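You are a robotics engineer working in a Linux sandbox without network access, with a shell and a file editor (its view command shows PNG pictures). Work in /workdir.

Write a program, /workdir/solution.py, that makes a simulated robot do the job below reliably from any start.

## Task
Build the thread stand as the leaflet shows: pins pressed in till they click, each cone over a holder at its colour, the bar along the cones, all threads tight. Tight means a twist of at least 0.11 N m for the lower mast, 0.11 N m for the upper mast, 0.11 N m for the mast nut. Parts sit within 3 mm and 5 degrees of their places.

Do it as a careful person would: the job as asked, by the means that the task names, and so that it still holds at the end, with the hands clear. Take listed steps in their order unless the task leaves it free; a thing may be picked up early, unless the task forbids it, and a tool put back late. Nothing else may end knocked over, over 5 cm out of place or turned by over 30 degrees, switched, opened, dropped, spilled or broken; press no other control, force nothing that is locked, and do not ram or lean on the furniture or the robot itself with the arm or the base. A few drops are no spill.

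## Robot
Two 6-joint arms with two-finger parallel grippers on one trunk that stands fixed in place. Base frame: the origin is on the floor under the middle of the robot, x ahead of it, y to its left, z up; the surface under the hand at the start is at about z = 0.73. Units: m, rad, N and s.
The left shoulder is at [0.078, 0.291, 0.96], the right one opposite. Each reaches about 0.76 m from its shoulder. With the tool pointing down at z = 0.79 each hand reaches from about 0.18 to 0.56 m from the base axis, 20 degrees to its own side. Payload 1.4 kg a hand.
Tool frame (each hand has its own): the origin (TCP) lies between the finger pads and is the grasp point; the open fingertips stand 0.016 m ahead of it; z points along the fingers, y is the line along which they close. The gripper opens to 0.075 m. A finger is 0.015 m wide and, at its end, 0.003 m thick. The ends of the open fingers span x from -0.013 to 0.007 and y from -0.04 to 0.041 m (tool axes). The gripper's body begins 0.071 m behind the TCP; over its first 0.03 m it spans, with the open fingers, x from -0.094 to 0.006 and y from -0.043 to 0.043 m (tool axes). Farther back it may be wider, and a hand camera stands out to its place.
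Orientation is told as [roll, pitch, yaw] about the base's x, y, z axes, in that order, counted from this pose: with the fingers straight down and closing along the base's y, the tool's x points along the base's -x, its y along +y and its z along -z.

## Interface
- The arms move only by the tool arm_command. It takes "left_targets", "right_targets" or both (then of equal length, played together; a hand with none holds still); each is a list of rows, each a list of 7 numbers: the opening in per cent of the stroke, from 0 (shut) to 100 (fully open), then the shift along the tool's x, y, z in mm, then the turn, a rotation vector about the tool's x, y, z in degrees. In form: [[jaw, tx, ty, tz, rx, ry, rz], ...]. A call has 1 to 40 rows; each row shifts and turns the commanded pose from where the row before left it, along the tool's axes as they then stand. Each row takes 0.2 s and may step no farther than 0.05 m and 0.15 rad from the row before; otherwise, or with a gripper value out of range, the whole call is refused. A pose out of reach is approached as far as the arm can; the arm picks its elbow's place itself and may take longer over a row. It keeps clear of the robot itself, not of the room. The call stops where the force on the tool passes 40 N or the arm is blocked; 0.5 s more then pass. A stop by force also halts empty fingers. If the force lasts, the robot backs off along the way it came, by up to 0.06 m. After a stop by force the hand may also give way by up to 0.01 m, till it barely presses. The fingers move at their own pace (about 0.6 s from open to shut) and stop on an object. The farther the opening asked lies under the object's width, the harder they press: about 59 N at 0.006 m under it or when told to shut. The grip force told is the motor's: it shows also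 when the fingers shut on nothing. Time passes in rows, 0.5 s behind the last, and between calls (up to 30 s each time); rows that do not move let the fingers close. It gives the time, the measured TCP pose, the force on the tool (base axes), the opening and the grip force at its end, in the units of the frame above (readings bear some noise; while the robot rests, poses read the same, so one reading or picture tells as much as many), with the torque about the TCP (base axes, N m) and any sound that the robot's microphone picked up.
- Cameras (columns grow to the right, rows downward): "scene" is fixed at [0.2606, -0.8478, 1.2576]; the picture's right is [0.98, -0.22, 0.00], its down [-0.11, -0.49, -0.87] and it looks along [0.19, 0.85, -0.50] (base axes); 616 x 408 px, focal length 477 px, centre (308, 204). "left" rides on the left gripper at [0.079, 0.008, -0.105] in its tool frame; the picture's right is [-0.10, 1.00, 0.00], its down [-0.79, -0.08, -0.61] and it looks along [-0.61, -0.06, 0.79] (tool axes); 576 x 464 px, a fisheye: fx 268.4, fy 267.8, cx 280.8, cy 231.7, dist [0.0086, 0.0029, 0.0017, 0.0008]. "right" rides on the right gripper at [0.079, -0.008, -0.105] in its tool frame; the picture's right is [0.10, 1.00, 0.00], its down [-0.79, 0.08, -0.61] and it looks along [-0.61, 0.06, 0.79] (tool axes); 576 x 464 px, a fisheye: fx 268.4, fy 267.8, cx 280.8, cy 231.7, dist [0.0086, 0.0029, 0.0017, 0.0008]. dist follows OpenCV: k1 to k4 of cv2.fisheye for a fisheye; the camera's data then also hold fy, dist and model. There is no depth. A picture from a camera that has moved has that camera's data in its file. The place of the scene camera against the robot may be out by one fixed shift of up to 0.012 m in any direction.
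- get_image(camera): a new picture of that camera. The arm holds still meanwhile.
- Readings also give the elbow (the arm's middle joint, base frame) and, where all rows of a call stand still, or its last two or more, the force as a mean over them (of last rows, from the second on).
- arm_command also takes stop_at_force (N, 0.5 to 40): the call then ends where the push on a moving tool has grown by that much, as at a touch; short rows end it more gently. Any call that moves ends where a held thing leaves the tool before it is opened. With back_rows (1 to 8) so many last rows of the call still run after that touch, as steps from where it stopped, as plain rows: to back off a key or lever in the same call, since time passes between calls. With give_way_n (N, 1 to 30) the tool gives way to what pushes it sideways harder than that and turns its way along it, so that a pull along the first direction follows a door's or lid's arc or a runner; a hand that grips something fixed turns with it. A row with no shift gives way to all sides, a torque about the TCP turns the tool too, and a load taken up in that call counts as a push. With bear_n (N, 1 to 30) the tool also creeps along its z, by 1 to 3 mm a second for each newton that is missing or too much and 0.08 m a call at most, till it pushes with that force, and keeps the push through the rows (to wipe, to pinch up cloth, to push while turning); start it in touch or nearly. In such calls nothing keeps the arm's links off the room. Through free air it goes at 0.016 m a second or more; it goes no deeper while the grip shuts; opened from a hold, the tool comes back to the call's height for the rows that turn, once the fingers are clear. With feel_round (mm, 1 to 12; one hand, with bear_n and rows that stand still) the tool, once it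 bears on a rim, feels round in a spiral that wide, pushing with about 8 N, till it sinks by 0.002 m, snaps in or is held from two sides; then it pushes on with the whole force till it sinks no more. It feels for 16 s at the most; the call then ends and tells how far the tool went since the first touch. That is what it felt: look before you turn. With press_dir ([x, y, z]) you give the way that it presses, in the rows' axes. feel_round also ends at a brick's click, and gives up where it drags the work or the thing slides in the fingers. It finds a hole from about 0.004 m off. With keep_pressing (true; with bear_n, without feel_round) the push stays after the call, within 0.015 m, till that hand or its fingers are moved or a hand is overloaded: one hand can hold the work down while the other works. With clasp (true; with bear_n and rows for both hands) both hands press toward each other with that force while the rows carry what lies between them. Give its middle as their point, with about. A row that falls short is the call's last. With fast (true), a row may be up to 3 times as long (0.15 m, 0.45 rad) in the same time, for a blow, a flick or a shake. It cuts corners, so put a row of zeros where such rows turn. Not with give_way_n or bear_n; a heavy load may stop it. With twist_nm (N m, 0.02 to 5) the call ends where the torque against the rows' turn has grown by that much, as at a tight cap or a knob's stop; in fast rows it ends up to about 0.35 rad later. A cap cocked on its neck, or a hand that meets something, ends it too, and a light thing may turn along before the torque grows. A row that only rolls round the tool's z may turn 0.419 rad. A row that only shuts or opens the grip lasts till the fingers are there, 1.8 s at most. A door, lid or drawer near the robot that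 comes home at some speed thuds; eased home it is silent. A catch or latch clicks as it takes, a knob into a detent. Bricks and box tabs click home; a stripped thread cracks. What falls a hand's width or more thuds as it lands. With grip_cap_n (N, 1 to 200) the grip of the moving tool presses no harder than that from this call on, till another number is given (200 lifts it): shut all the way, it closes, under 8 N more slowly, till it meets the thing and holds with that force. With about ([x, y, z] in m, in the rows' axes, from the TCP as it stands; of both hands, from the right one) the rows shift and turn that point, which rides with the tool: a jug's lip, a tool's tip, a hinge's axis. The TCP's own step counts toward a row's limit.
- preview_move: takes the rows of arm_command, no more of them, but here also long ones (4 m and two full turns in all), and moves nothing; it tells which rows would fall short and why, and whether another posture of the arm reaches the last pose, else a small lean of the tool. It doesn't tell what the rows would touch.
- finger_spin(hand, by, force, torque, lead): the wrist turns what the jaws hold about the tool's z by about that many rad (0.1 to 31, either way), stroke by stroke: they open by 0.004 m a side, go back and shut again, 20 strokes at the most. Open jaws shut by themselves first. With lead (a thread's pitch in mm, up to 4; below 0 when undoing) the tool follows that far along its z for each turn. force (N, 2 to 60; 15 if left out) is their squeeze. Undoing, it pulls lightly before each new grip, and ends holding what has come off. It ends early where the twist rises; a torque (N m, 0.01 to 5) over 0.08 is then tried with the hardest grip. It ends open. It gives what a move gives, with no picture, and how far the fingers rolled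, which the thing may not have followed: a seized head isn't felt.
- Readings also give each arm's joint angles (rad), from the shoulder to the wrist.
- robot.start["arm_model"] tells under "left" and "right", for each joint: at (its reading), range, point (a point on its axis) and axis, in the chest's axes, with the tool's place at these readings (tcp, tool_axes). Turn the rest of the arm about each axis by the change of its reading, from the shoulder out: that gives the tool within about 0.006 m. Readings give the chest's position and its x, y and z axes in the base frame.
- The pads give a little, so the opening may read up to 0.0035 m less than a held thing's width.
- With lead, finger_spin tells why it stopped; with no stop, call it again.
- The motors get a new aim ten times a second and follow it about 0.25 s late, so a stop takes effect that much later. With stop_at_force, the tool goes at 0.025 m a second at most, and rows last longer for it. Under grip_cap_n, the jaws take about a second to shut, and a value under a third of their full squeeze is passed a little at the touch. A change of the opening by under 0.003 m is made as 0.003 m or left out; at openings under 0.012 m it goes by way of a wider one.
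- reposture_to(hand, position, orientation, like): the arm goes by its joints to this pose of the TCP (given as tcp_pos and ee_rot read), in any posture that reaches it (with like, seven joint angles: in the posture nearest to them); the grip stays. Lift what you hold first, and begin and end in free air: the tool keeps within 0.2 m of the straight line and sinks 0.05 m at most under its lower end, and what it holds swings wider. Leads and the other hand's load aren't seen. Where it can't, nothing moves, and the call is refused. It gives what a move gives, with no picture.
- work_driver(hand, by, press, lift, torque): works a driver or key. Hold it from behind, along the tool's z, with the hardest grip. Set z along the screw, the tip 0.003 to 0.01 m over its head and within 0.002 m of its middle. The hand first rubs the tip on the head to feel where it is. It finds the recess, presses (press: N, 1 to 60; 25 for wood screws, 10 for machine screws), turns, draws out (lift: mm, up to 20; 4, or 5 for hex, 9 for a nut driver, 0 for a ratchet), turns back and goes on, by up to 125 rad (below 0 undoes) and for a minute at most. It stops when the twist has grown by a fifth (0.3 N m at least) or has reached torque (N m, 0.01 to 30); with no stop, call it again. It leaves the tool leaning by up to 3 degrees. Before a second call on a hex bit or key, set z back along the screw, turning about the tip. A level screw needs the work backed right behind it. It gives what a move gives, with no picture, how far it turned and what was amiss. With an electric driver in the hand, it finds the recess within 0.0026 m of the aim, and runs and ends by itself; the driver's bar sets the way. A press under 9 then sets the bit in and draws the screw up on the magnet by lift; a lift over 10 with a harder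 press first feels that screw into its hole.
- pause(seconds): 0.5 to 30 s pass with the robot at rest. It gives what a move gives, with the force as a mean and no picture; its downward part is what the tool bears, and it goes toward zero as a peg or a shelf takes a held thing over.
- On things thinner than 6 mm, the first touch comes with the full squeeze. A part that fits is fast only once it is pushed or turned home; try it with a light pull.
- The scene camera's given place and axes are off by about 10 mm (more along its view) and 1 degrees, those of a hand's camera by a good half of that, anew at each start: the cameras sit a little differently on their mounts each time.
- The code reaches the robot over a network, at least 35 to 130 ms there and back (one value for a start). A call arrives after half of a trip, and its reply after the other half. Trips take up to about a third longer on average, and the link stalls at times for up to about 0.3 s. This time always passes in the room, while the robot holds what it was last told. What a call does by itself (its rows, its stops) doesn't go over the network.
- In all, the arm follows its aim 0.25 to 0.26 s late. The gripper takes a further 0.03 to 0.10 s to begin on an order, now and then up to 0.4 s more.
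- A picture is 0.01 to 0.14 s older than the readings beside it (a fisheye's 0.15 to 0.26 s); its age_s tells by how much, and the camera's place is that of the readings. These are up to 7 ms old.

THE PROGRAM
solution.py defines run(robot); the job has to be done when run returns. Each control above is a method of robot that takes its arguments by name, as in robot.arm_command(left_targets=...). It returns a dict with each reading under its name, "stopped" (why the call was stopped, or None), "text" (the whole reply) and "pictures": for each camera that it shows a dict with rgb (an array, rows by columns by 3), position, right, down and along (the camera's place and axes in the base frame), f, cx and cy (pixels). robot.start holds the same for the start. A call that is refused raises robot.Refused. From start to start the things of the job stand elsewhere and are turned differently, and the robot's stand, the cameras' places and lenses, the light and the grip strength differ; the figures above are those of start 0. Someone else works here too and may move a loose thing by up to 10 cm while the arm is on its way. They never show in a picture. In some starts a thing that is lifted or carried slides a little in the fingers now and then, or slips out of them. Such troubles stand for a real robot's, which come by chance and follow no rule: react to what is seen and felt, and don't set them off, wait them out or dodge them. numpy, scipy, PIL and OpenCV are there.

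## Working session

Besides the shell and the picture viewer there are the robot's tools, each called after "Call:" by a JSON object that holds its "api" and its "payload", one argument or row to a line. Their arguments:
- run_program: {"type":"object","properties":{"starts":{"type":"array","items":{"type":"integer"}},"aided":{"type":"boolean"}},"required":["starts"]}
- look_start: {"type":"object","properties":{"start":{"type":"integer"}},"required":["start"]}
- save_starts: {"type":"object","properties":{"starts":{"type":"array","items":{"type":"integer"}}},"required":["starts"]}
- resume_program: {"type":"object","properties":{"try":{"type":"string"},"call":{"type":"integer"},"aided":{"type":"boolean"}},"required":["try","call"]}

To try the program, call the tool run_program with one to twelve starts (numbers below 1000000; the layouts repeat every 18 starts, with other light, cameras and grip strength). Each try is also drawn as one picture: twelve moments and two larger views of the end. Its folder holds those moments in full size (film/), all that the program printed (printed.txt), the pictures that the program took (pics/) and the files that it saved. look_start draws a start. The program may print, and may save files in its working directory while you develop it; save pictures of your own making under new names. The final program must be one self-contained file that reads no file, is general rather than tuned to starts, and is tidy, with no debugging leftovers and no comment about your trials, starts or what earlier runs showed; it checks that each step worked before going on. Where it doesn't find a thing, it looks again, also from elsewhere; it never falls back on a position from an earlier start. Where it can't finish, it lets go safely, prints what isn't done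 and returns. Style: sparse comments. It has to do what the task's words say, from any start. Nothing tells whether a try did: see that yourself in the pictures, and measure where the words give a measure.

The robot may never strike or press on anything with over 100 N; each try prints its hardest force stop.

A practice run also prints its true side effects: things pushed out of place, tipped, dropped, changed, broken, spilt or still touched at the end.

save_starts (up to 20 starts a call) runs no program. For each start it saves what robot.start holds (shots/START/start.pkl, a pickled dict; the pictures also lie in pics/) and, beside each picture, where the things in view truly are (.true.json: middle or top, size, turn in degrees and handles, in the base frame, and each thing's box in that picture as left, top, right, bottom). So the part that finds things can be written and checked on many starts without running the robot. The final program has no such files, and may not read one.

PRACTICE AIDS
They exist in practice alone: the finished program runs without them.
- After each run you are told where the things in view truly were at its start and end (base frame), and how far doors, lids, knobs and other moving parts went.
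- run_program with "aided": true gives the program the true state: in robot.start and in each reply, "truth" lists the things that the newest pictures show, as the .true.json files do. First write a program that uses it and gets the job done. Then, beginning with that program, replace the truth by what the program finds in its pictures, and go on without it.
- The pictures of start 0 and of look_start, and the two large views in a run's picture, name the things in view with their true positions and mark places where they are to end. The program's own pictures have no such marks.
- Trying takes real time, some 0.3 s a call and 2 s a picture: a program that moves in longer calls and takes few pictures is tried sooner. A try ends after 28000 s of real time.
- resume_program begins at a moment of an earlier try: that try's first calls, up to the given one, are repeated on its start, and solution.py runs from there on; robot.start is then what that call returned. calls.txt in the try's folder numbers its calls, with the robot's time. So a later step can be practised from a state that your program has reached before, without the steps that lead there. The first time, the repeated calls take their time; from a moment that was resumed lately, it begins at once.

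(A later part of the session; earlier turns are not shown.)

```bash
cd /workdir && cat src/72_fallen.py src/75_haul.py
```

```text
# ---------------------------------------------------------------- parts that have fallen

# The giving hand's pose, how the part is turned about its axis for the taking hand, and that hand's grip.
Pass = namedtuple("Pass", "merit giving turn grip")
ASIDE = 0.05


def grasp_heights(shape):
    if shape in (CONE, *FAST):
        return np.linspace(0.012 + 0.01 * (shape is CONE), HOLDS[shape].height + 0.012 * (shape is not CONE), 4)
    return [shape.height / 2 if isinstance(shape, Lathe) else HOLDS[shape].height]


def ways_to_take(arm, thing):
    """Grasps on a fallen part with their costs. Shutting, the fingers turn a part that lies askew to them."""
    shape, (way, pitch) = thing.shape, attitude(thing)
    round_part = isinstance(shape, Lathe)
    on_end = round_part and abs(thing.T[2, 2]) > 0.95
    leans = [(arm.bearing(thing.p) + turn * DEG, pitch) for turn in range(-90, 91, 15)] if on_end else \
        [(way, pitch), (way + math.pi, -pitch)]
    swerves = [(0, 0)] if on_end or not round_part else \
        itertools.product((0, -0.25, 0.25, -0.5, 0.5, -0.8, 0.8), (0, -0.15, 0.15, -0.3, 0.3, -0.5, 0.5))
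    alongs = [0] if round_part else np.linspace(-0.09, 0.15, 9)
    for (askew, roll), (heading, lean), height, along, (spare, cost) in itertools.product(
            swerves, leans, grasp_heights(shape), alongs, ((0.02, 0), (0.04, 0.15), (0.009, 0.4))):
        radius = shape.radius_at(height) if round_part else shape.y
        depth, gape = radius if round_part and not on_end else height, min(2 * radius + spare, 0.074)
        pivot, aside = tf(thing.T, height * UP), abs(wrap(heading + askew - arm.bearing(thing.middle)))
        if aside > 2.1 or arm.span(pivot) > 0.74 or 0.0035 + gape / 2 * abs(math.sin(roll)) > depth \
                or gape * math.cos(askew) < 2 * radius + 0.008 + 0.012 * abs(askew):
            continue
        R = rotv([0, 0, heading + askew]) @ rotv([0, lean, 0]) @ rotv([0, 0, roll])
        T, tips = pose(R, pivot - height * R[:, 2]), hand_balls(gape, np.eye(4))[:10]
        floor = pivot[2] - depth + (along - HOLDS[shape].back) * R[2, 0]
        for tilt in np.arange(-0.6, 0.9, 0.12):
            hand = T @ shift(along, 0, 0) @ inv(nominal_grip(shape, tilt + lean, height))
            hand = raised(hand, max(floor + 0.0025 - (tf(hand, tips[:, :3])[:, 2] - tips[:, 3]).min(), 0))
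            if arm.kin.ik(hand) is not None:
                merit = -cost - 0.15 * aside - abs(askew) - abs(roll) - 0.3 * abs(tilt - 0.2) - 3 * abs(along)
                yield Plan(merit, arm, thing, inv(hand) @ T, T, gape), (arm, round(tilt + lean, 2), height, along)


def hands_gap(giver, taker, widths, between):
    """How near two hands come while one goes for a part in the other, and the other then lets go and leaves."""
    gaps = []
    for own, out, back in ((widths[0], 0, 1), (widths[0] + 0.016, 1, 0)):
        X, Y = hand_balls(own, giver.cal.mount), hand_balls(widths[back], taker.cal.mount)
        P = np.array([tf(shift(0, 0, out * s) @ between @ shift(0, 0, -back * s), Y[:, :3]) for s in np.linspace(0, ASIDE, 5)])
        gaps.append(apart((P, Y[:, 3]), ([X[:, :3]], X[:, 3])).min())
    return min(gaps)


class Retriever(Handler):
    def footing(self, arm, thing, grip):
        """The merit of setting upright a part that is held so, on its mate or on the table."""
        if abs(tilt_of(grip)) > 1.7:
            return -np.inf
        if thing.relayed:
            seat = self.pending[1] if self.pending and self.pending[0] == thing.name else SEATS[thing.shape][0]
            return self.placing(arm, thing, grip, seated(self.base.T, seat), hover(thing.shape, seat))[0]
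        best = -np.inf
        for spot in itertools.islice(self.free_spots(thing, arm.kin.foot * (1, 0.7, 0) + (0.33, 0, 0)), 0, 60, 2):
            best = max(best, self.placing(arm, thing, grip, spot, 0.03)[0])
            if best > 0.6:
                break
        return best

    def meeting(self, giver, thing, grip, wanted):
        """The best way to pass a part to the other hand, in one of the wanted grips (each given with a merit)."""
        taker, shape, rng = self.other(giver), thing.shape, np.random.default_rng(3)
        widths, side = (HOLDS[shape].across, HOLDS[shape].gape), np.sign(giver.kin.foot[1])
        options = [(merit + min(gap / 0.02, 1) - 1, turn, new) for merit, new in wanted
                   for turn in [flat(0, 0, k * 30 * DEG, 0) for k in range(0, 12, 1 if isinstance(shape, Lathe) else 6)]
                   for gap in [hands_gap(giver, taker, widths, grip @ turn @ inv(new))] if gap > 0.004]
        places = [tool_pose(rng.uniform((0.33, -0.1, 0.88), (0.46, 0.1, 1.02)), -side * rng.uniform(-0.3, 1.7), rng.uniform(0, 1.5))
                  @ flat(0, 0, rng.normal(0, 0.7), 0) for _ in range(500 * bool(options))]
        places = sorted((T for T in places if giver.kin.ik(T, 0.25) is not None), key=lambda T: T[2, 3])
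        rooms = [self.room(arm, [thing], alone=True, width=widths[1], load=False) for arm in (giver, taker)]
        for merit, turn, new in sorted(options, key=lambda option: -option[0])[:12]:
            for giving in places:
                taking = giving @ grip @ turn @ inv(new)
                if taker.kin.ik(taking, 0.25) is None:
                    continue
                Q = [[room.arm.solve(T @ shift(0, 0, -s), 0.12) for s in (0, ASIDE)] for room, T in zip(rooms, (giving, taking))]
                if any(q is None for pair in Q for q in pair) or min(room.clearance(q).min() for room, q in zip(rooms, Q)) < 0.03 \
                        or rooms[0].solids.distance(tf(giving @ grip, shape.balls[:, :3])).min() < 0.03:
                    continue
                own, others = giver.balls(Q[0][0], load=False), taker.balls(Q[1][0], load=False)
                if min(apart(own, others)[0, :12].min(), apart(others, own)[0, :12].min()) > 0.04:
                    return Pass(merit, giving, turn, new)
        return Pass(-np.inf, None, None, None)

    def sequel(self, arm, thing, grip, memo):
        """The merit of setting upright a part that is held so, and the passes from hand to hand that it takes."""
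        shape, other = thing.shape, self.other(arm)
        direct = -np.inf if thing.relayed else self.footing(arm, thing, grip)
        if direct > 0 or shape is EDGEWISE:
            return direct, []
        for hand in self.arms:
            if hand not in memo:
                grips = [nominal_grip(shape, tilt) for tilt in TILTS]
                memo[hand] = [(merit, g) for g in grips for merit in [self.footing(hand, thing, g) - 0.3 * tilt_of(g)] if merit > -9]
        once = self.meeting(arm, thing, grip, memo[other])
        if once.merit > -0.3:
            return once.merit - 0.3, [once]
        if (other, arm) not in memo:
            grips = [nominal_grip(shape, tilt, grasp_heights(shape)[0]) for tilt in (-2.3, 2.3)]
            memo[other, arm] = [(self.meeting(other, thing, g, memo[arm]), g) for g in grips]
        twice = [(first.merit - 0.9, [first, second]) for second, g in memo[other, arm] if second.merit > -9
                 for first in [self.meeting(arm, thing, grip, [(second.merit, g)])]]
        return max((direct, []), (once.merit - 0.3, [once]), *twice, key=lambda option: option[0])

    def rescue(self, thing):
        """The best way to take a fallen part so that it can then be set upright."""
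        best, memo, rooms = NO_PLAN, {}, {}
        guises = [thing] + [thing.reversed(0)] * (thing.shape is PIN)
        ways = [way for arm in self.arms if not arm.held for guise in guises for way in ways_to_take(arm, guise)]
        for plan, key in sorted(ways, key=lambda way: -way[0].merit):
            if plan.merit + 1 + memo.get(key, 0.6) < best.merit + 0.1:
                continue
            if (plan.arm, plan.gape) not in rooms:
                rooms[plan.arm, plan.gape] = self.room(plan.arm, alone=True, width=plan.gape)
            merit = plan.merit + self.reach(rooms[plan.arm, plan.gape], raised(plan.T @ inv(plan.grip), 0.003), clear_height(thing.shape))
            if merit + 0.6 > best.merit:
                if key not in memo:
                    memo[key] = min(self.sequel(plan.arm, thing, plan.grip, memo)[0], 0.6)
                if merit + memo[key] > best.merit:
                    best = plan._replace(merit=merit + memo[key], thing=thing)
        return best

    def pass_over(self, giver, way):
        """Passes the held part to the other hand."""
        taker, thing = self.other(giver), giver.held
        self.visit(giver, way.giving)
        giver.grip, taker.jaw = giver.grip @ way.turn, HOLDS[thing.shape].gape
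        ready = giver.T @ giver.grip @ inv(way.grip) @ shift(0, 0, -ASIDE)
        self.go(taker, taker.solve(ready))
        view = self.look(taker)
        A = adjoint(inv(giver.grip))
        fits = [Fit([view], [thing], thing.T, A @ spread(*[slack] * 3, *[turn] * 3) @ A.T) for slack, turn in ((0.002, 0.03), (0.005, 0.15))]
        fit = fits[int(fits[1].score > fits[0].score + 0.1)]
        dev_fit(self, "passed", thing, view, fit)  #dev
        if fit.score > 0.4:
            thing.T = fit.T @ flat(0, 0, -untwist(inv(thing.T) @ fit.T)[5], 0)
        try:
            self.close_on(taker, thing, way.grip, shift(0, 0, -0.006))
        except Trouble:
            taker.slide(ready)
            raise
        giver.held = None
        giver.set_jaw(min(giver.width + 0.018, STROKE))
        giver.slide(giver.T @ shift(0, 0, -ASIDE))
        self.rest(giver)
        return taker

    def take_up(self, thing):
        """Gets a fallen part into a hand that can set it upright."""
        if thing not in (self.left.held, self.right.held):
            plan = self.rescue(thing)
            dev_note(self, "rescue", thing.name, plan.merit, plan.arm and (plan.arm.name, tilt_of(plan.grip), inv(plan.grip)[:3, 3] * 1000, plan.gape, plan.grip[:3, 1]))  #dev
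            if plan.arm is None:
                raise Unreachable(f"the {thing.name} can't be taken from where it lies")
            self.pick(plan)
        arm = self.left if self.left.held is thing else self.right
        merit, passes = self.sequel(arm, thing, arm.grip, {})
        dev_note(self, "passes", merit, [(tilt_of(way.grip), way.giving[:3, 3]) for way in passes if way.giving is not None])  #dev
        if merit == -np.inf:
            self.lay_down(arm)
            raise Trouble(f"the {thing.name} can't be set upright")
        for way in passes:
            arm = self.pass_over(arm, way)
        thing.fallen, thing.under = not thing.relayed, []
        return arm

    def set_aside(self, thing, wish, keep_free=(), seat=None):
        """Stands a part on a free spot near wish."""
        if thing not in (self.left.held, self.right.held) and self.plan([thing]).arm is None:
            thing.fallen = True
            self.take_up(thing)
        spot, there = self.parking(thing, wish, keep_free, seat)
        if spot is None:
            raise Trouble(f"there is no free spot for the {thing.name}")
        if there.arm.held is not thing:
            self.pick(there)
        self.put_down(there.arm, spot)

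    def lay_down(self, arm):
        """Lets go of a part that can't be stood up, just over a free bit of the table."""
        thing = arm.held
        room = self.room(arm, alone=True)
        for spot, tilt in itertools.product(self.free_spots(thing, arm.T[:3, 3]), (0.2, 0.6, -0.2)):
            T = tool_pose(spot[:3, 3], arm.bearing(spot[:3, 3]), tilt)
            T = raised(T, max(TABLE + 0.008 - tf(T @ arm.grip, thing.shape.balls[:, :3])[:, 2].min(), 0.02))
            if self.reach(room, T, 0.03) > 0:
                self.visit(arm, raised(T, 0.03))
                arm.slide(T)
                return self.release(arm)
        raise Trouble(f"there is no free spot for the {thing.name}")

    def empty_hands(self):
        for arm in self.arms:
            if arm.held and arm.held.fallen:
                self.lay_down(arm)
            elif arm.held:
                self.set_aside(arm.held, arm.T[:3, 3])

    def tidy(self):
        """Stands up what has fallen and takes down what has landed on other things; slender parts wait for their turn."""
        held = (self.left.held, self.right.held)
        loose = [t for t in self.things if t.shape in HOLDS and t.shape not in FAST and t.seat is None]
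        for thing in sorted(loose, key=lambda t: t not in held):
            with contextlib.suppress(Unreachable):
                if thing.fallen:
                    self.take_up(thing)
                if thing.fallen or thing.p[2] > TABLE + 0.008 and thing not in held and not self.on_mate(thing):
                    self.set_aside(thing, (thing.p + self.handy()) / 2)


# ---------------------------------------------------------------- bringing the base within reach

Site = namedtuple("Site", "cost legs sweep bar in_way")


class Hauler(Retriever):
    def bar_spots(self):
        """Where the bar is, and where else it might lie in front of the base, with the cost of moving it there."""
        for bar in self.loose("thread guide bar"):
            yield 0, bar
            for x, y, yaw in itertools.product(np.arange(0.26, 0.5, 0.015), np.arange(-8, 8) * 0.02, range(70, 111, 10)):
                spot = Thing(bar.name, BAR, flat(x, y, yaw * DEG))
                if self.on_table(tf(spot.T, BAR.core / 2), -0.005).all() and self.on_table(tf(spot.T, BAR.core), -0.03).all():
                    yield 1 + abs(y) + 0.003 * abs(yaw - 90), spot

    def ways_in(self):
        """Ways to draw the base nearer, straight or sideways first: their legs and the ground that they sweep."""
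        start = self.base.T
        yield [], [self.base]
        for x, y in itertools.product(np.arange(0.43, start[0, 3], 0.01), np.arange(-16, 13) * 0.01):
            T = flat(x, y, yaw_of(start))
            if self.on_table(tf(T, corners(-0.18, 0.18, -0.04, 0.04, 0)), -0.01).all():
                for legs in [[T]] + [[flat(start[0, 3], y, yaw_of(start)), T]] * int(abs(y - start[1, 3]) > 0.03):
                    yield legs, [Thing("way", self.base.shape, a + s * (b - a)) for a, b in zip([start] + legs, legs)
                                 for s in np.linspace(0.15, 1, 6 // len(legs))]

    def bar_tilt(self, T):
        """How far a hand has to lean to get the bar onto the mast of a base at T; over 0.8 it can't pick the bar up so."""
        seat = SEATS[BAR][0]
        top = raised(seated(T, seat), hover(BAR, seat))
        return next((tilt for tilt in TILTS for arm in self.arms for turn in (0, math.pi)
                     if arm.solve(top @ flat(0, 0, turn, 0) @ inv(nominal_grip(BAR, tilt)), 0.07) is not None), 1.2)

    def sites(self, reluctance):
        """Places for the base and the bar, best first; each move that they take costs."""
        others = [t for t in self.things if t is not self.base and t.shape is not BAR]
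        owner = np.repeat(np.arange(len(others)), [len(t.shape.balls) for t in others])
        feet = np.vstack([tf(t.T, t.shape.balls[:, :3]) for t in others]) * LEVEL + (TABLE + 0.01) * UP
        radii = np.hstack([t.shape.balls[:, 3] for t in others])
        margin = np.minimum(0.02, Solids([self.base]).distance(feet) - radii - 0.002)
        fixed = {k for k, t in enumerate(others) if t.shape not in (NUT, HOLDER, CONE)}

        def touched(ground, margin):
            return set(owner[Solids(ground).distance(feet) - radii < margin])

        spots = [(moves, spot, touched([spot], 0.02) if moves else set()) for moves, spot in self.bar_spots()]
        spots = [spot for spot in spots if not spot[2] & fixed]
        along = np.outer(np.linspace(-0.15, 0.15, 11), (1, 0, 0)) + 0.01 * UP
        X = np.array([tf(spot.T, along) for _, spot, _ in spots]).reshape(-1, len(along), 3)
        options = []
        for legs, sweep in self.ways_in():
            in_way, stud = touched(sweep, margin), self.stud(sweep[-1].T)
            if in_way & fixed:
                continue
            left, right = (arm.span(stud) for arm in self.arms)
            cost = max(left - 0.48, 0) + max(right - 0.5, 0) + 3 * max(left - 0.53, 0) + 0.02 * norm(stud - self.stud())
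            cost += 2 * max(self.bar_tilt(shift(0.012, 0, 0) @ sweep[-1].T) - 0.69, 0)
            gaps = Solids(sweep).distance(X)
            free = np.flatnonzero((gaps.min(1) > 0.028) & (gaps[:, 3:8].min(1) > 0.045))
            for moves, spot, more in [spots[k] for k in free] if spots else [(0, None, set())]:
                moves += len(in_way | more) + 1.5 * len(legs)
                options.append(Site(cost + reluctance * moves, legs, sweep, spot, [others[k] for k in in_way | more]))
        return sorted(options, key=lambda site: site.cost)

    def stud_grip(self, arm, way):
        """The best way for an arm to take the base by its stud and draw it along way: merit, arm, grip, heading."""
        room, p, best = self.room(arm, [self.base], alone=True, width=0.03), self.stud(), (-np.inf, arm, None, None)
        for tilt, aside in itertools.product(TILTS, np.arange(-45, 46, 15) * DEG):
            grip = inv(shift(0, 0, 0.0075) @ tool_pose((0, 0, 0), 0, tilt) @ shift(0, 0, -0.007))
            heading = arm.bearing(p) + aside
            if 1 - tilt > best[0]:
                merit = min(self.approach(room, grip, p + s * way, [heading], 0.035)[0] for s in (0, 0.5, 1)) - tilt
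                best = max(best, (merit, arm, grip, heading), key=lambda option: option[0])
        return best

    def haul(self, way):
        """Draws the base a short way by its stud, lifting some of its weight."""
        merit, arm, grip, heading = max((self.stud_grip(arm, way) for arm in self.arms), key=lambda option: option[0])
        if merit == -np.inf:
            raise Trouble("the base is out of reach")
        arm.jaw = 0.03
        self.visit(arm, hand_pose(grip, self.stud() + 0.035 * UP, heading))
        view = self.look(arm)
        self.check_things(view)
        frame = self.sight(self.base, view)
        start, point = self.stud(frame), tf(grip, (0, 0, 0.0075))
        arm.slide(hand_pose(grip, start + 0.004 * UP, heading))
        arm.settle(hand_pose(grip, start, heading), 0.0012, upright=1)
        arm.set_jaw(0)
        pull, moved = 9.0, np.zeros(3)
        for _ in range(40):
            rest = way - moved
            if norm(rest) < 0.008 or not 0.004 < arm.width < 0.012:
                break
            step = unit(rest) * min(norm(rest), 0.015)
            ran = arm.bear(hand_pose(grip, start + moved + step, heading), point, pull * (unit(rest) + 0.7 * UP))
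            before, moved = moved, (tf(arm.T @ grip, (0, 0, 0)) - start) * LEVEL
            pull = float(np.clip(pull + 1.5 * (1 - (moved - before) @ step / (step @ step)), 3, 17)) if ran else 6.0
            dev_note(self, "pull %.1f" % pull, moved * 1000, (tf(arm.T @ grip, (0, 0, 0)) - start)[2] * 1000, arm.force, arm.width)  #dev
        arm.set_jaw(0.03)
        self.move_base(shift(*moved) @ frame)
        self.back_off(arm, 0.06)
        self.move_base(self.sight(self.base, self.look(arm)))

    def choose_site(self):
        """The best site for which the parts in the way can be taken and the bar can be got to its spot."""
        merits = {}
        for site in self.sites(0.015 * (1 + self.attempt)):
            merits.update({t: self.plan([t]).merit for t in site.in_way if t not in merits})
            if any(merits[t] < 0.3 for t in site.in_way):
                continue
            if site.bar is None or site.bar in self.things:
                return site._replace(sweep=site.sweep + [site.bar] * bool(site.bar), bar=None)
            if site.bar not in merits and len(merits) < 60:
                with self.supposing([t for t in self.things if t not in site.in_way]):
                    merits[site.bar] = self.plan(self.loose(site.bar.name), site.bar.T).merit
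            if merits.get(site.bar, 0) > 0.4:
                return site._replace(sweep=site.sweep + [site.bar])
        return Site(0, [], [], None, [])

    def draw_in(self):
        """Clears the way and draws the base to where both hands can work on it."""
        self.empty_hands()
        _, legs, ground, spot, in_way = self.choose_site()
        self.site = legs[-1] if legs else None
        dev_note(self, "site", [T[:2, 3] for T in legs], [a.span(self.stud(self.site)) for a in self.arms], spot is not None and (spot.p, yaw_of(spot.T)), [t.name for t in in_way])  #dev
        for thing in sorted(in_way, key=lambda t: -t.shape.height):
            self.set_aside(thing, thing.p, ground)
        if spot:
            plan = self.plan(self.loose(spot.name), spot.T)
            if plan.arm is None:
                raise Trouble("the bar can't be moved out of the base's way")
            self.pick(plan)
            self.put_down(plan.arm, spot.T)
        for T, _ in itertools.product(legs, range(4)):
            way = self.stud(T) - self.stud()
            if norm(way) > 0.015:
                self.haul(way / math.ceil(norm(way) / 0.13))

    def look_ahead(self):
        """Moves the parts that the stand would shut off by the time they are needed."""
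        self.site = None
        for thing in [t for t in self.things if t.shape in (HOLDER, CONE, BAR, NUT) and t.seat is None]:
            later = self.prospect(thing, thing.T)
            if later < 0.4 and self.plan([thing]).merit > later + 0.7:
                self.set_aside(thing, thing.p)
```

```bash
cd /workdir && cat src/80_build.py
```

```text
# ---------------------------------------------------------------- the job

class Mating:
    """A held part at its mate. Heights count from origin, which lies on the mate's axis under the base."""

    def __init__(self, arm, origin, heading):
        self.arm, self.origin, self.heading = arm, origin, heading
        self.spot, self.home, self.insist = np.zeros(3), False, True

    @property
    def foot(self):
        return self.arm.grip[:3, 3]

    @property
    def place(self):
        return tf(self.arm.T, self.foot) - self.origin

    def at(self, z):
        return hand_pose(self.arm.grip, self.origin + self.spot + z * UP, self.heading)

    def press(self, z, force):
        self.arm.bear(self.at(z), self.foot, -force * UP)

    def press_in(self, seat):
        """Presses a pin harder and harder, the hardest only if it gives; tells whether it has clicked in."""
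        heights = []
        for force in (9, 12, 14, 16, 18, 21):
            if self.home or self.place[2] < seat.z - 0.008 or force > 16 and np.ptp(heights) < 0.0025 and not self.insist:
                break
            self.press(self.place[2] - 0.002, force)
            dev_note(self.arm, "press", force, self.place * 1000, self.arm.force)  #dev
            self.home = "snap" in self.arm.text or "click" in self.arm.text
            heights.append(self.place[2])
        return self.home

    def has_sunk(self, seat, rim):
        """Presses on a part that seems to have found its mate, whose rim is at this height; tells whether it has."""
        arm = self.arm
        if arm.held.shape is not PIN:
            depth = min(seat.entry - seat.z - THREADED.get(arm.held.shape, 0), 0.01)
            if self.place[2] > seat.entry - 0.8 * depth:
                self.press(seat.entry - depth, 4)
            dev_note(arm, "sunk", (self.place[2] - seat.entry) * 1000, depth * 1000)  #dev
            return self.place[2] < rim - 0.68 * depth
        if self.press_in(seat):
            return True
        arm.grip = arm.grip @ shift(0, 0, np.clip(seat.entry - 0.007 - self.place[2], 0, 0.008))
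        return False


class Builder(Hauler):
    turned = 0.0

    def frame_in(self, view):
        """The base's pose as the hand that took this view sees it, if enough of it shows."""
        fit = self.refit(self.base, view, 0.002, 0.01)
        return fit.T if fit.score > 0.3 else self.base.T

    def mating(self, arm, frame, seat, heading):
        if arm.held.shape is BAR:
            heading += wrap(yaw_of(frame) - heading, math.pi)
        return Mating(arm, tf(frame, (seat.x, AXIS_Y, seat.entry)) - seat.entry * UP, heading)

    def sight_seat(self, arm, seat, heading, doubtful):
        """Looks at the held part and at the stand."""
        view = self.look(arm)
        self.regard_held(arm, view, doubtful)
        self.cover(view)
        return self.mating(arm, self.sight(self.base, view), seat, heading)

    def offer(self, arm, seat):
        """Brings the held part onto its mate, trying the likeliest spots in turn till it sinks."""
        thing, over = arm.held, hover(arm.held.shape, seat)
        goal, force = seated(self.base.T, seat), 6.5 if arm.held.shape is PIN else 4.3
        heading = self.placing(arm, thing, arm.grip, goal, over)[1]
        if heading is None:
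            self.set_aside(thing, self.handy(), seat=seat)
            raise Trouble(f"the {thing.name} has to be taken anew")
        axes = rotv([0, 0, heading])[:, :2]
        peek = axes[:, 1] * 0.035 * (thing.shape is BAR) * (1 if arm is self.right else -1)
        self.visit(arm, hand_pose(arm.grip, goal[:3, 3] + over * UP + peek, heading))

        grid = np.mgrid[-0.007:0.0071:0.0005, -0.005:0.0051:0.0005].reshape(2, -1).T
        chance = np.exp(-0.5 * ((grid / (0.002, 0.0012)) ** 2).sum(1))
        catch = 1 / (1 + (norm(grid[:, None] - grid, axis=-1) / seat.play) ** 6)
        aim, drift, rim = np.zeros(2), np.array([-0.0005, 0]), seat.entry
        mating, tried = None, 0
        for attempt in range(14):
            if mating is None:
                mating = self.sight_seat(arm, seat, heading, attempt + self.attempt > 0)
                mating.spot, mating.insist = axes @ (aim - drift), self.attempt > 0
                arm.slide(mating.at(seat.entry + 0.009), learn=attempt == 0)
            mating.spot = axes @ (aim - drift)
            arm.slide(mating.at(seat.entry + 0.0035))
            arm.settle(mating.at(seat.entry + 0.0025), min(0.4 * seat.play, 0.002), mating.foot, tries=4)
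            arm.slide(mating.at(seat.entry - max(seat.play, 0.002)), 0.002, learn=False)
            for push in (0.6 * force, force):
                if rim - 0.003 < mating.place[2] < seat.entry + 0.005:
                    mating.press(seat.entry - 0.003, push)
            there, mating.spot, height = mating.place @ axes, mating.place * LEVEL, mating.place[2]
            dev_note(self, "peck", attempt, aim * 1000, there * 1000, (height - seat.entry) * 1000, arm.force[2])  #dev
            low = height < rim - 0.003
            if low and norm(there) < seat.play + 0.008 and mating.has_sunk(seat, rim):
                return mating
            if thing.shape is PIN and mating.place[2] < seat.z - 0.008:
                self.abandon(arm)
            if height < seat.entry + 0.003 and norm(there - aim) < 0.006:
                chance *= 1 - (0.6 if low else 0.85) * catch[norm(grid - there, axis=1).argmin()]
                drift += 0.3 * (there - aim)
                aim, tried = grid[(catch @ chance).argmax()], tried + 1
                rim = max(rim, min(height + 0.0005, seat.entry + 0.0015))
                if tried % 4 and not low:
                    arm.slide(mating.at(seat.entry + 0.005), learn=False)
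                    continue
            arm.slide(mating.at(max(mating.place[2], seat.entry) + 0.014), learn=False)
            mating = None
        if thing.name in self.dropped:
            self.abandon(arm)
        raise Trouble(f"the {thing.name} doesn't find its place")

    def abandon(self, arm):
        """Lays down a part that sits wrongly in the fingers, to be found and taken anew."""
        thing = arm.held
        self.back_off(arm, 0.07)
        self.lay_down(arm)
        raise Slip(thing, "sat wrongly in the fingers")

    def bring(self, name, seat):
        """Gets a part of this name into a hand and onto its mate."""
        goal, rise = seated(self.base.T, seat), hover(KINDS[name].shape, seat)
        for arm in self.arms:
            if arm.held and arm.held.name == name:
                return self.offer(self.take_up(arm.held) if arm.held.fallen else arm, seat)
        self.empty_hands()
        parts = self.loose(name)
        if not parts:
            raise Trouble(f"the {name} isn't in sight")
        begun, fallen = [t for t in parts if self.on_mate(t)], [t for t in parts if t.fallen]
        if fallen and not begun:
            self.turned = 0.0
            return self.offer(self.take_up(fallen[0]), seat)
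        plan = self.plan(begun or parts, goal, rise)
        dev_note(self, "plan", plan.merit, plan.arm and (plan.arm.name, plan.thing.name, tilt_of(plan.grip), yaw_of(plan.T)))  #dev
        if plan.merit < 0.3 and not begun:
            part = max(parts, key=lambda t: self.plan([t]).merit)
            spot, there = (None, None) if part.relayed else self.parking(part, (part.p + self.handy()) / 2, seat=seat)
            if spot is not None:
                self.pick(there)
                self.put_down(there.arm, spot)
                plan = self.plan([part], goal, rise)
            if plan.arm is None:
                part.fallen = part.relayed = True
                return self.bring(name, seat)
        if plan.arm is None:
            raise Trouble(f"the {name} can't be taken to its place")
        if not begun:
            self.turned = 0.0
            self.pick(plan)
            return self.offer(plan.arm, seat)
        view = self.grasp(plan)
        if plan.thing.shape not in (CONE, BAR):
            return Mating(plan.arm, plan.thing.p * LEVEL + TABLE * UP, yaw_of(plan.T))
        plan.arm.slide(raised(plan.arm.T, 0.005), 0.004, learn=False)
        return self.mating(plan.arm, self.frame_in(view), seat, yaw_of(plan.T))

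    def screw_on(self, mating, seat):
        """Turns the held part clockwise, stroke by stroke, till it is tight. Ends with the fingers open round it."""
        arm, thing = mating.arm, mating.arm.held
        thread, gape = THREADED[thing.shape], HOLDS[thing.shape].across + 0.018
        mating.press(seat.z + thread, 4)
        dev_note(self, "on thread", (mating.place[2] - seat.z) * 1000)  #dev
        p, grip, before = mating.origin + mating.place, arm.grip @ shift(0, 0, -0.002 * (thing.shape is NUT)), self.turned
        first, last = self.swing(self.room_at(arm, thing, p, alone=False, width=gape), grip, p)
        middle, stops = (first + last) / 2, 0

        def heading():
            return middle + wrap(yaw_of(arm.T @ grip) - middle)

        def arc(end, sink):
            begin = heading()
            return arm.postures([hand_pose(grip, p - sink * UP, h)
                                 for h in np.linspace(begin, end, int(abs(end - begin) / 0.12) + 2)[1:]])

        while stops < 2:
            if self.turned - before > thread / PITCH + 2.5:
                raise Trouble(f"the {thing.name} doesn't get tight")
            begin, sink = heading(), min(self.turned * PITCH, 0.004) - min(before * PITCH, 0.004)
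            ran = arm.follow(arc(last, sink + 0.002 * (thing.shape is NUT and self.turned == before)), 0.03,
                             push=(grip[:3, 3], -1.0 * UP), twist_nm=TWIST)
            stroke = begin - heading()
            self.turned += max(stroke, 0) / (2 * math.pi)
            stops = 0 if ran or "torque grew" not in arm.text else stops + 1 if stroke < 0.35 else 1
            if not ran or self.turned - before < 0.6: dev_note(self, "stroke %.2f %.2f" % (stroke, self.turned), ran, arm.moment, arm.force, (tf(arm.T @ grip, (0, 0, 0)) - p) * 1000)  #dev
            arm.set_jaw(gape)
            back = [first, max(middle + 0.25, min(heading(), first)), middle][stops]
            arm.follow(arc(back, sink), 0.04)
            if stops < 2:
                ready, near = hand_pose(grip, p - sink * UP, back), 0.003 if thing.shape is NUT else 0.004
                if arm.settle(ready, near, tries=6, upright=1) > near + 0.003:
                    raise Trouble(f"the {arm.name} hand doesn't get back round the {thing.name}")
                arm.set_jaw(0)
        if self.turned < thread / PITCH - 1.2:
            raise Trouble(f"the {thing.name} jams on its thread")

    def let_down(self, mating, seat):
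        """Lowers a part to its seat; a cone has play there, and is let go just over it with its axis on the pin's."""
        arm, cone = mating.arm, mating.arm.held.shape is CONE
        if cone:
            mating.spot = np.zeros(3)
        arm.slide(mating.at(seat.z + 0.004), 0.006, learn=cone)
        if cone:
            arm.settle(mating.at(seat.z + 0.002), 0.0006, mating.foot)
        for force, slack in ((2, 0.0035 if cone else -1), (4, 0.0035 if cone else 0.002)):
            if mating.place[2] > seat.z + slack:
                mating.press(seat.z - 0.001, force)
        dev_note(self, "down", (mating.place - seat.z * UP) * 1000, arm.force)  #dev

    def examine(self, thing, view, seat):
        """How well a part shows at its seat, and how far it is off: along the table and turned."""
        T = self.frame_in(view) @ seat
        cov = level_spread(T, 0.002, 0.0003, 0.003, 0.05)
        fit = Fit([view], [thing], T, cov + camera_doubt(view, T, 0.0003, 0.001))
        off = untwist(inv(T) @ fit.T)
        dev_fit(self, "left %s" % (off * MM), thing, view, fit)  #dev
        return fit.score, off

    def mount(self, name, seat):
        """One step of the leaflet."""
        shape, place = KINDS[name].shape, seated(np.eye(4), seat)
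        if any(t.name == name and t.seat is not None and np.allclose(t.seat, place) for t in self.things):
            return
        self.pending = name, seat
        for tries_left in (2, 1, 0):
            mating = self.bring(name, seat)
            arm, thing = mating.arm, mating.arm.held
            if shape in (LOWER, UPPER) and inv(arm.grip)[2, 3] > HOLDS[shape].height + 0.012:
                mating.press(seat.z + 0.004, 4)
                self.release(arm)
                thing.T = flat(*mating.origin[:2], 0, thing.p[2])
                mating = self.bring(name, seat)
                arm = mating.arm
            if shape in THREADED:
                self.screw_on(mating, seat)
            elif shape is not PIN:
                self.let_down(mating, seat)
            elif not mating.press_in(seat) and mating.place[2] > seat.z + 0.002:
                raise Trouble("a pin doesn't click in")
            self.release(arm)
            thing.T = self.base.T @ place
            self.base.shape.filled |= {k for k, x in enumerate(STATIONS) if x == seat.x}
            score, off = self.examine(thing, self.look(arm), place)
            if score < 0.25 and not mating.home or shape is HOLDER and norm(off[:2]) > 0.004:
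                raise Trouble(f"the {name} isn't seen in its place")
            if not tries_left or not (shape is CONE and norm(off[:2]) > 0.0018 or shape is BAR and abs(off[5]) > 2 * DEG):
                break
            thing.T = thing.T @ flat(off[0], off[1], off[5], 0)
        thing.seat, self.pending = place, None
        self.move_base(self.base.T)

    def bar_turn(self, bar):
        """By how much the fitted bar is turned off the line of the cones, seen by both hands from above."""
        views = []
        for arm in self.arms:
            self.rest(self.other(arm))
            arm.jaw, wish = STROKE, arm.bearing(bar.p)
            q = self.vantage(arm, bar, lambda way: math.cos(way - wish), 0.17)
            if q is not None:
                self.go(arm, q)
                views.append(self.look(arm))
        found = []
        for view in views:
            T = self.frame_in(view) @ bar.seat
            cov = level_spread(T, 0.002, 0.0005, 0.003, 0.05) + camera_doubt(view, T, 0.0005, 0.002)
            fit = max((Fit([view], [bar], T @ flat(0, 0, turn * DEG, 0), cov) for turn in range(-90, 90, 6)), key=lambda f: f.merit)
            dev_fit(self, "bar", bar, view, fit)  #dev
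            found += [(fit.score, wrap(yaw_of(inv(T) @ fit.T), math.pi))] * int(fit.score > 0.3)
        dev_note(self, "bar turn", [(round(s, 2), round(t / DEG, 1)) for s, t in found])  #dev
        if not found:
            raise Trouble("the bar isn't seen on the mast")
        return np.average([turn for _, turn in found], weights=[score ** 2 for score, _ in found])

    def turn_back(self, bar, turn):
        """Turns the fitted bar about the mast towards its place, as far as a hand gets with it."""
        bar.T = self.base.T @ bar.seat @ flat(0, 0, turn, 0)
        spring = math.copysign(3 * DEG, turn)
        for rest in np.arange(4) * turn / 4 - spring:
            plan = self.plan([bar], self.base.T @ bar.seat @ flat(0, 0, rest, 0), 0.012)
            if plan.arm:
                break
        else:
            raise Trouble("the bar can't be turned back")
        arm, start = plan.arm, yaw_of(plan.T)
        end = start + wrap(yaw_of(self.frame_in(self.grasp(plan))) + rest - start, math.pi)
        poses = [hand_pose(arm.grip, bar.p, heading) for heading in np.linspace(start, end, 9)[1:]]
        arm.follow(arm.postures(poses), 0.008, learn=False)
        arm.settle(poses[-1], 0.001, arm.grip[:3, 3])
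        dev_note(self, "turned back", rest / DEG, wrap(yaw_of(arm.T @ arm.grip) - end) / DEG, arm.moment, arm.force)  #dev
        self.release(arm)

    def true_up(self):
        """Checks that the nut has left the bar along the cones; if not, turns the bar back and tightens the nut again."""
        last = "mast nut", SEATS[NUT][0]
        for allowed in (2.5, 3, 3.5, 4, 4.5):
            self.mount(*last)
            bar, nut = ([t for t in self.things if t.shape is shape][0] for shape in (BAR, NUT))
            turn = self.bar_turn(bar)
            if -4.5 * DEG < turn < allowed * DEG:
                return
            if turn < 0:
                break  # turning the clamped bar anticlockwise would undo the mast
            self.pending, nut.seat = last, None
            self.turn_back(bar, turn)
        raise Trouble("the bar doesn't stay along the cones")

    def steps(self):
        """The leaflet's steps in their order; in each row the places farthest from the parts come first."""
        leftward = sorted(range(4), key=lambda k: tf(self.base.T, (STATIONS[k], 0, 0))[1])
        return [*(("spool pin", SEATS[PIN][k]) for k in leftward),
                ("lower mast", SEATS[LOWER][0]), ("upper mast", SEATS[UPPER][0]),
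                *(("cone holder", SEATS[HOLDER][k]) for k in leftward),
                *((f"{self.base.shape.order[k]} thread cone", SEATS[CONE][k]) for k in leftward[::-1]),
                ("thread guide bar", SEATS[BAR][0]), ("mast nut", SEATS[NUT][0])]

    def stand_back(self):
        """Gets the hands out of whatever they were doing; a part that isn't on its mate stays in its hand."""
        for arm in self.arms:
            if arm.held:
                arm.held.T = arm.T @ arm.grip
            if arm.held and (arm.jaw or arm.held.seat is not None or self.on_mate(arm.held)):
                self.release(arm)
            elif self.room(arm).clearance(arm.q)[0] < 0.02:
                if not arm.held and arm.jaw < 0.02:
                    arm.set_jaw(min(arm.width + 0.02, STROKE))
                self.back_off(arm, 0.05)

    def persist(self, action, *arguments):
        """Does a step; after any trouble it stands back, looks at everything anew and tries again."""
        self.left.barred, self.right.barred = [], []
        for self.attempt in range(6):
            try:
                if self.attempt:
                    self.stand_back()
                    if self.ground is not None:
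                        self.take_stock()
                        self.tidy()
                return action(*arguments)
            except Trouble as trouble:
                print(f"Trouble: {trouble}.")
                if isinstance(trouble, Slip) and trouble.part.seat is None:
                    self.dropped.add(trouble.part.name)
                    self.things = [t for t in self.things if t is not trouble.part]
                dev_trouble(self)  #dev
        raise Trouble("trying again didn't help")

    def get_bearings(self):
        self.find_base()
        self.calibrate(6, 3)
        self.take_stock()

    def finish(self):
        self.stand_back()
        self.empty_hands()
        for arm in self.arms:
            self.rest(arm)

    def build(self):
        """Gives the parts that could not be fitted."""
        todo = None
        try:
            self.persist(self.get_bearings)
            dev_mark(self, "bearings")  #dev
            with contextlib.suppress(Trouble):
                self.persist(self.draw_in)
                if self.bar_tilt(self.base.T) > 0.8:
                    self.persist(self.draw_in)
            dev_mark(self, "drawn")  #dev
            self.persist(self.calibrate, 5, 1.5)
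            self.persist(self.take_stock)
            with contextlib.suppress(Trouble):
                self.persist(self.look_ahead)
            todo = self.steps()
            while todo:
                dev_mark(self, "s%d" % (16 - len(todo)), todo[0][0])  #dev
                self.persist(self.mount, *todo[0])
                todo.pop(0)
            todo = [("thread guide bar", SEATS[BAR][0])]
            dev_mark(self, "s16")  #dev
            self.persist(self.true_up)
            todo = []
        except Trouble as trouble:
            print(f"Giving up: {trouble}.")
        try:
            self.finish()
        except Trouble as trouble:
            print(f"The hands are not at rest: {trouble}.")
        return ["all parts"] if todo is None else [name for name, _ in todo]


def run(robot):
    robot = Proxy(robot)  #dev
    left = Builder(robot).build()
    print("Not fitted: " + ", ".join(left) + "." if left else "The thread stand is built.")
```

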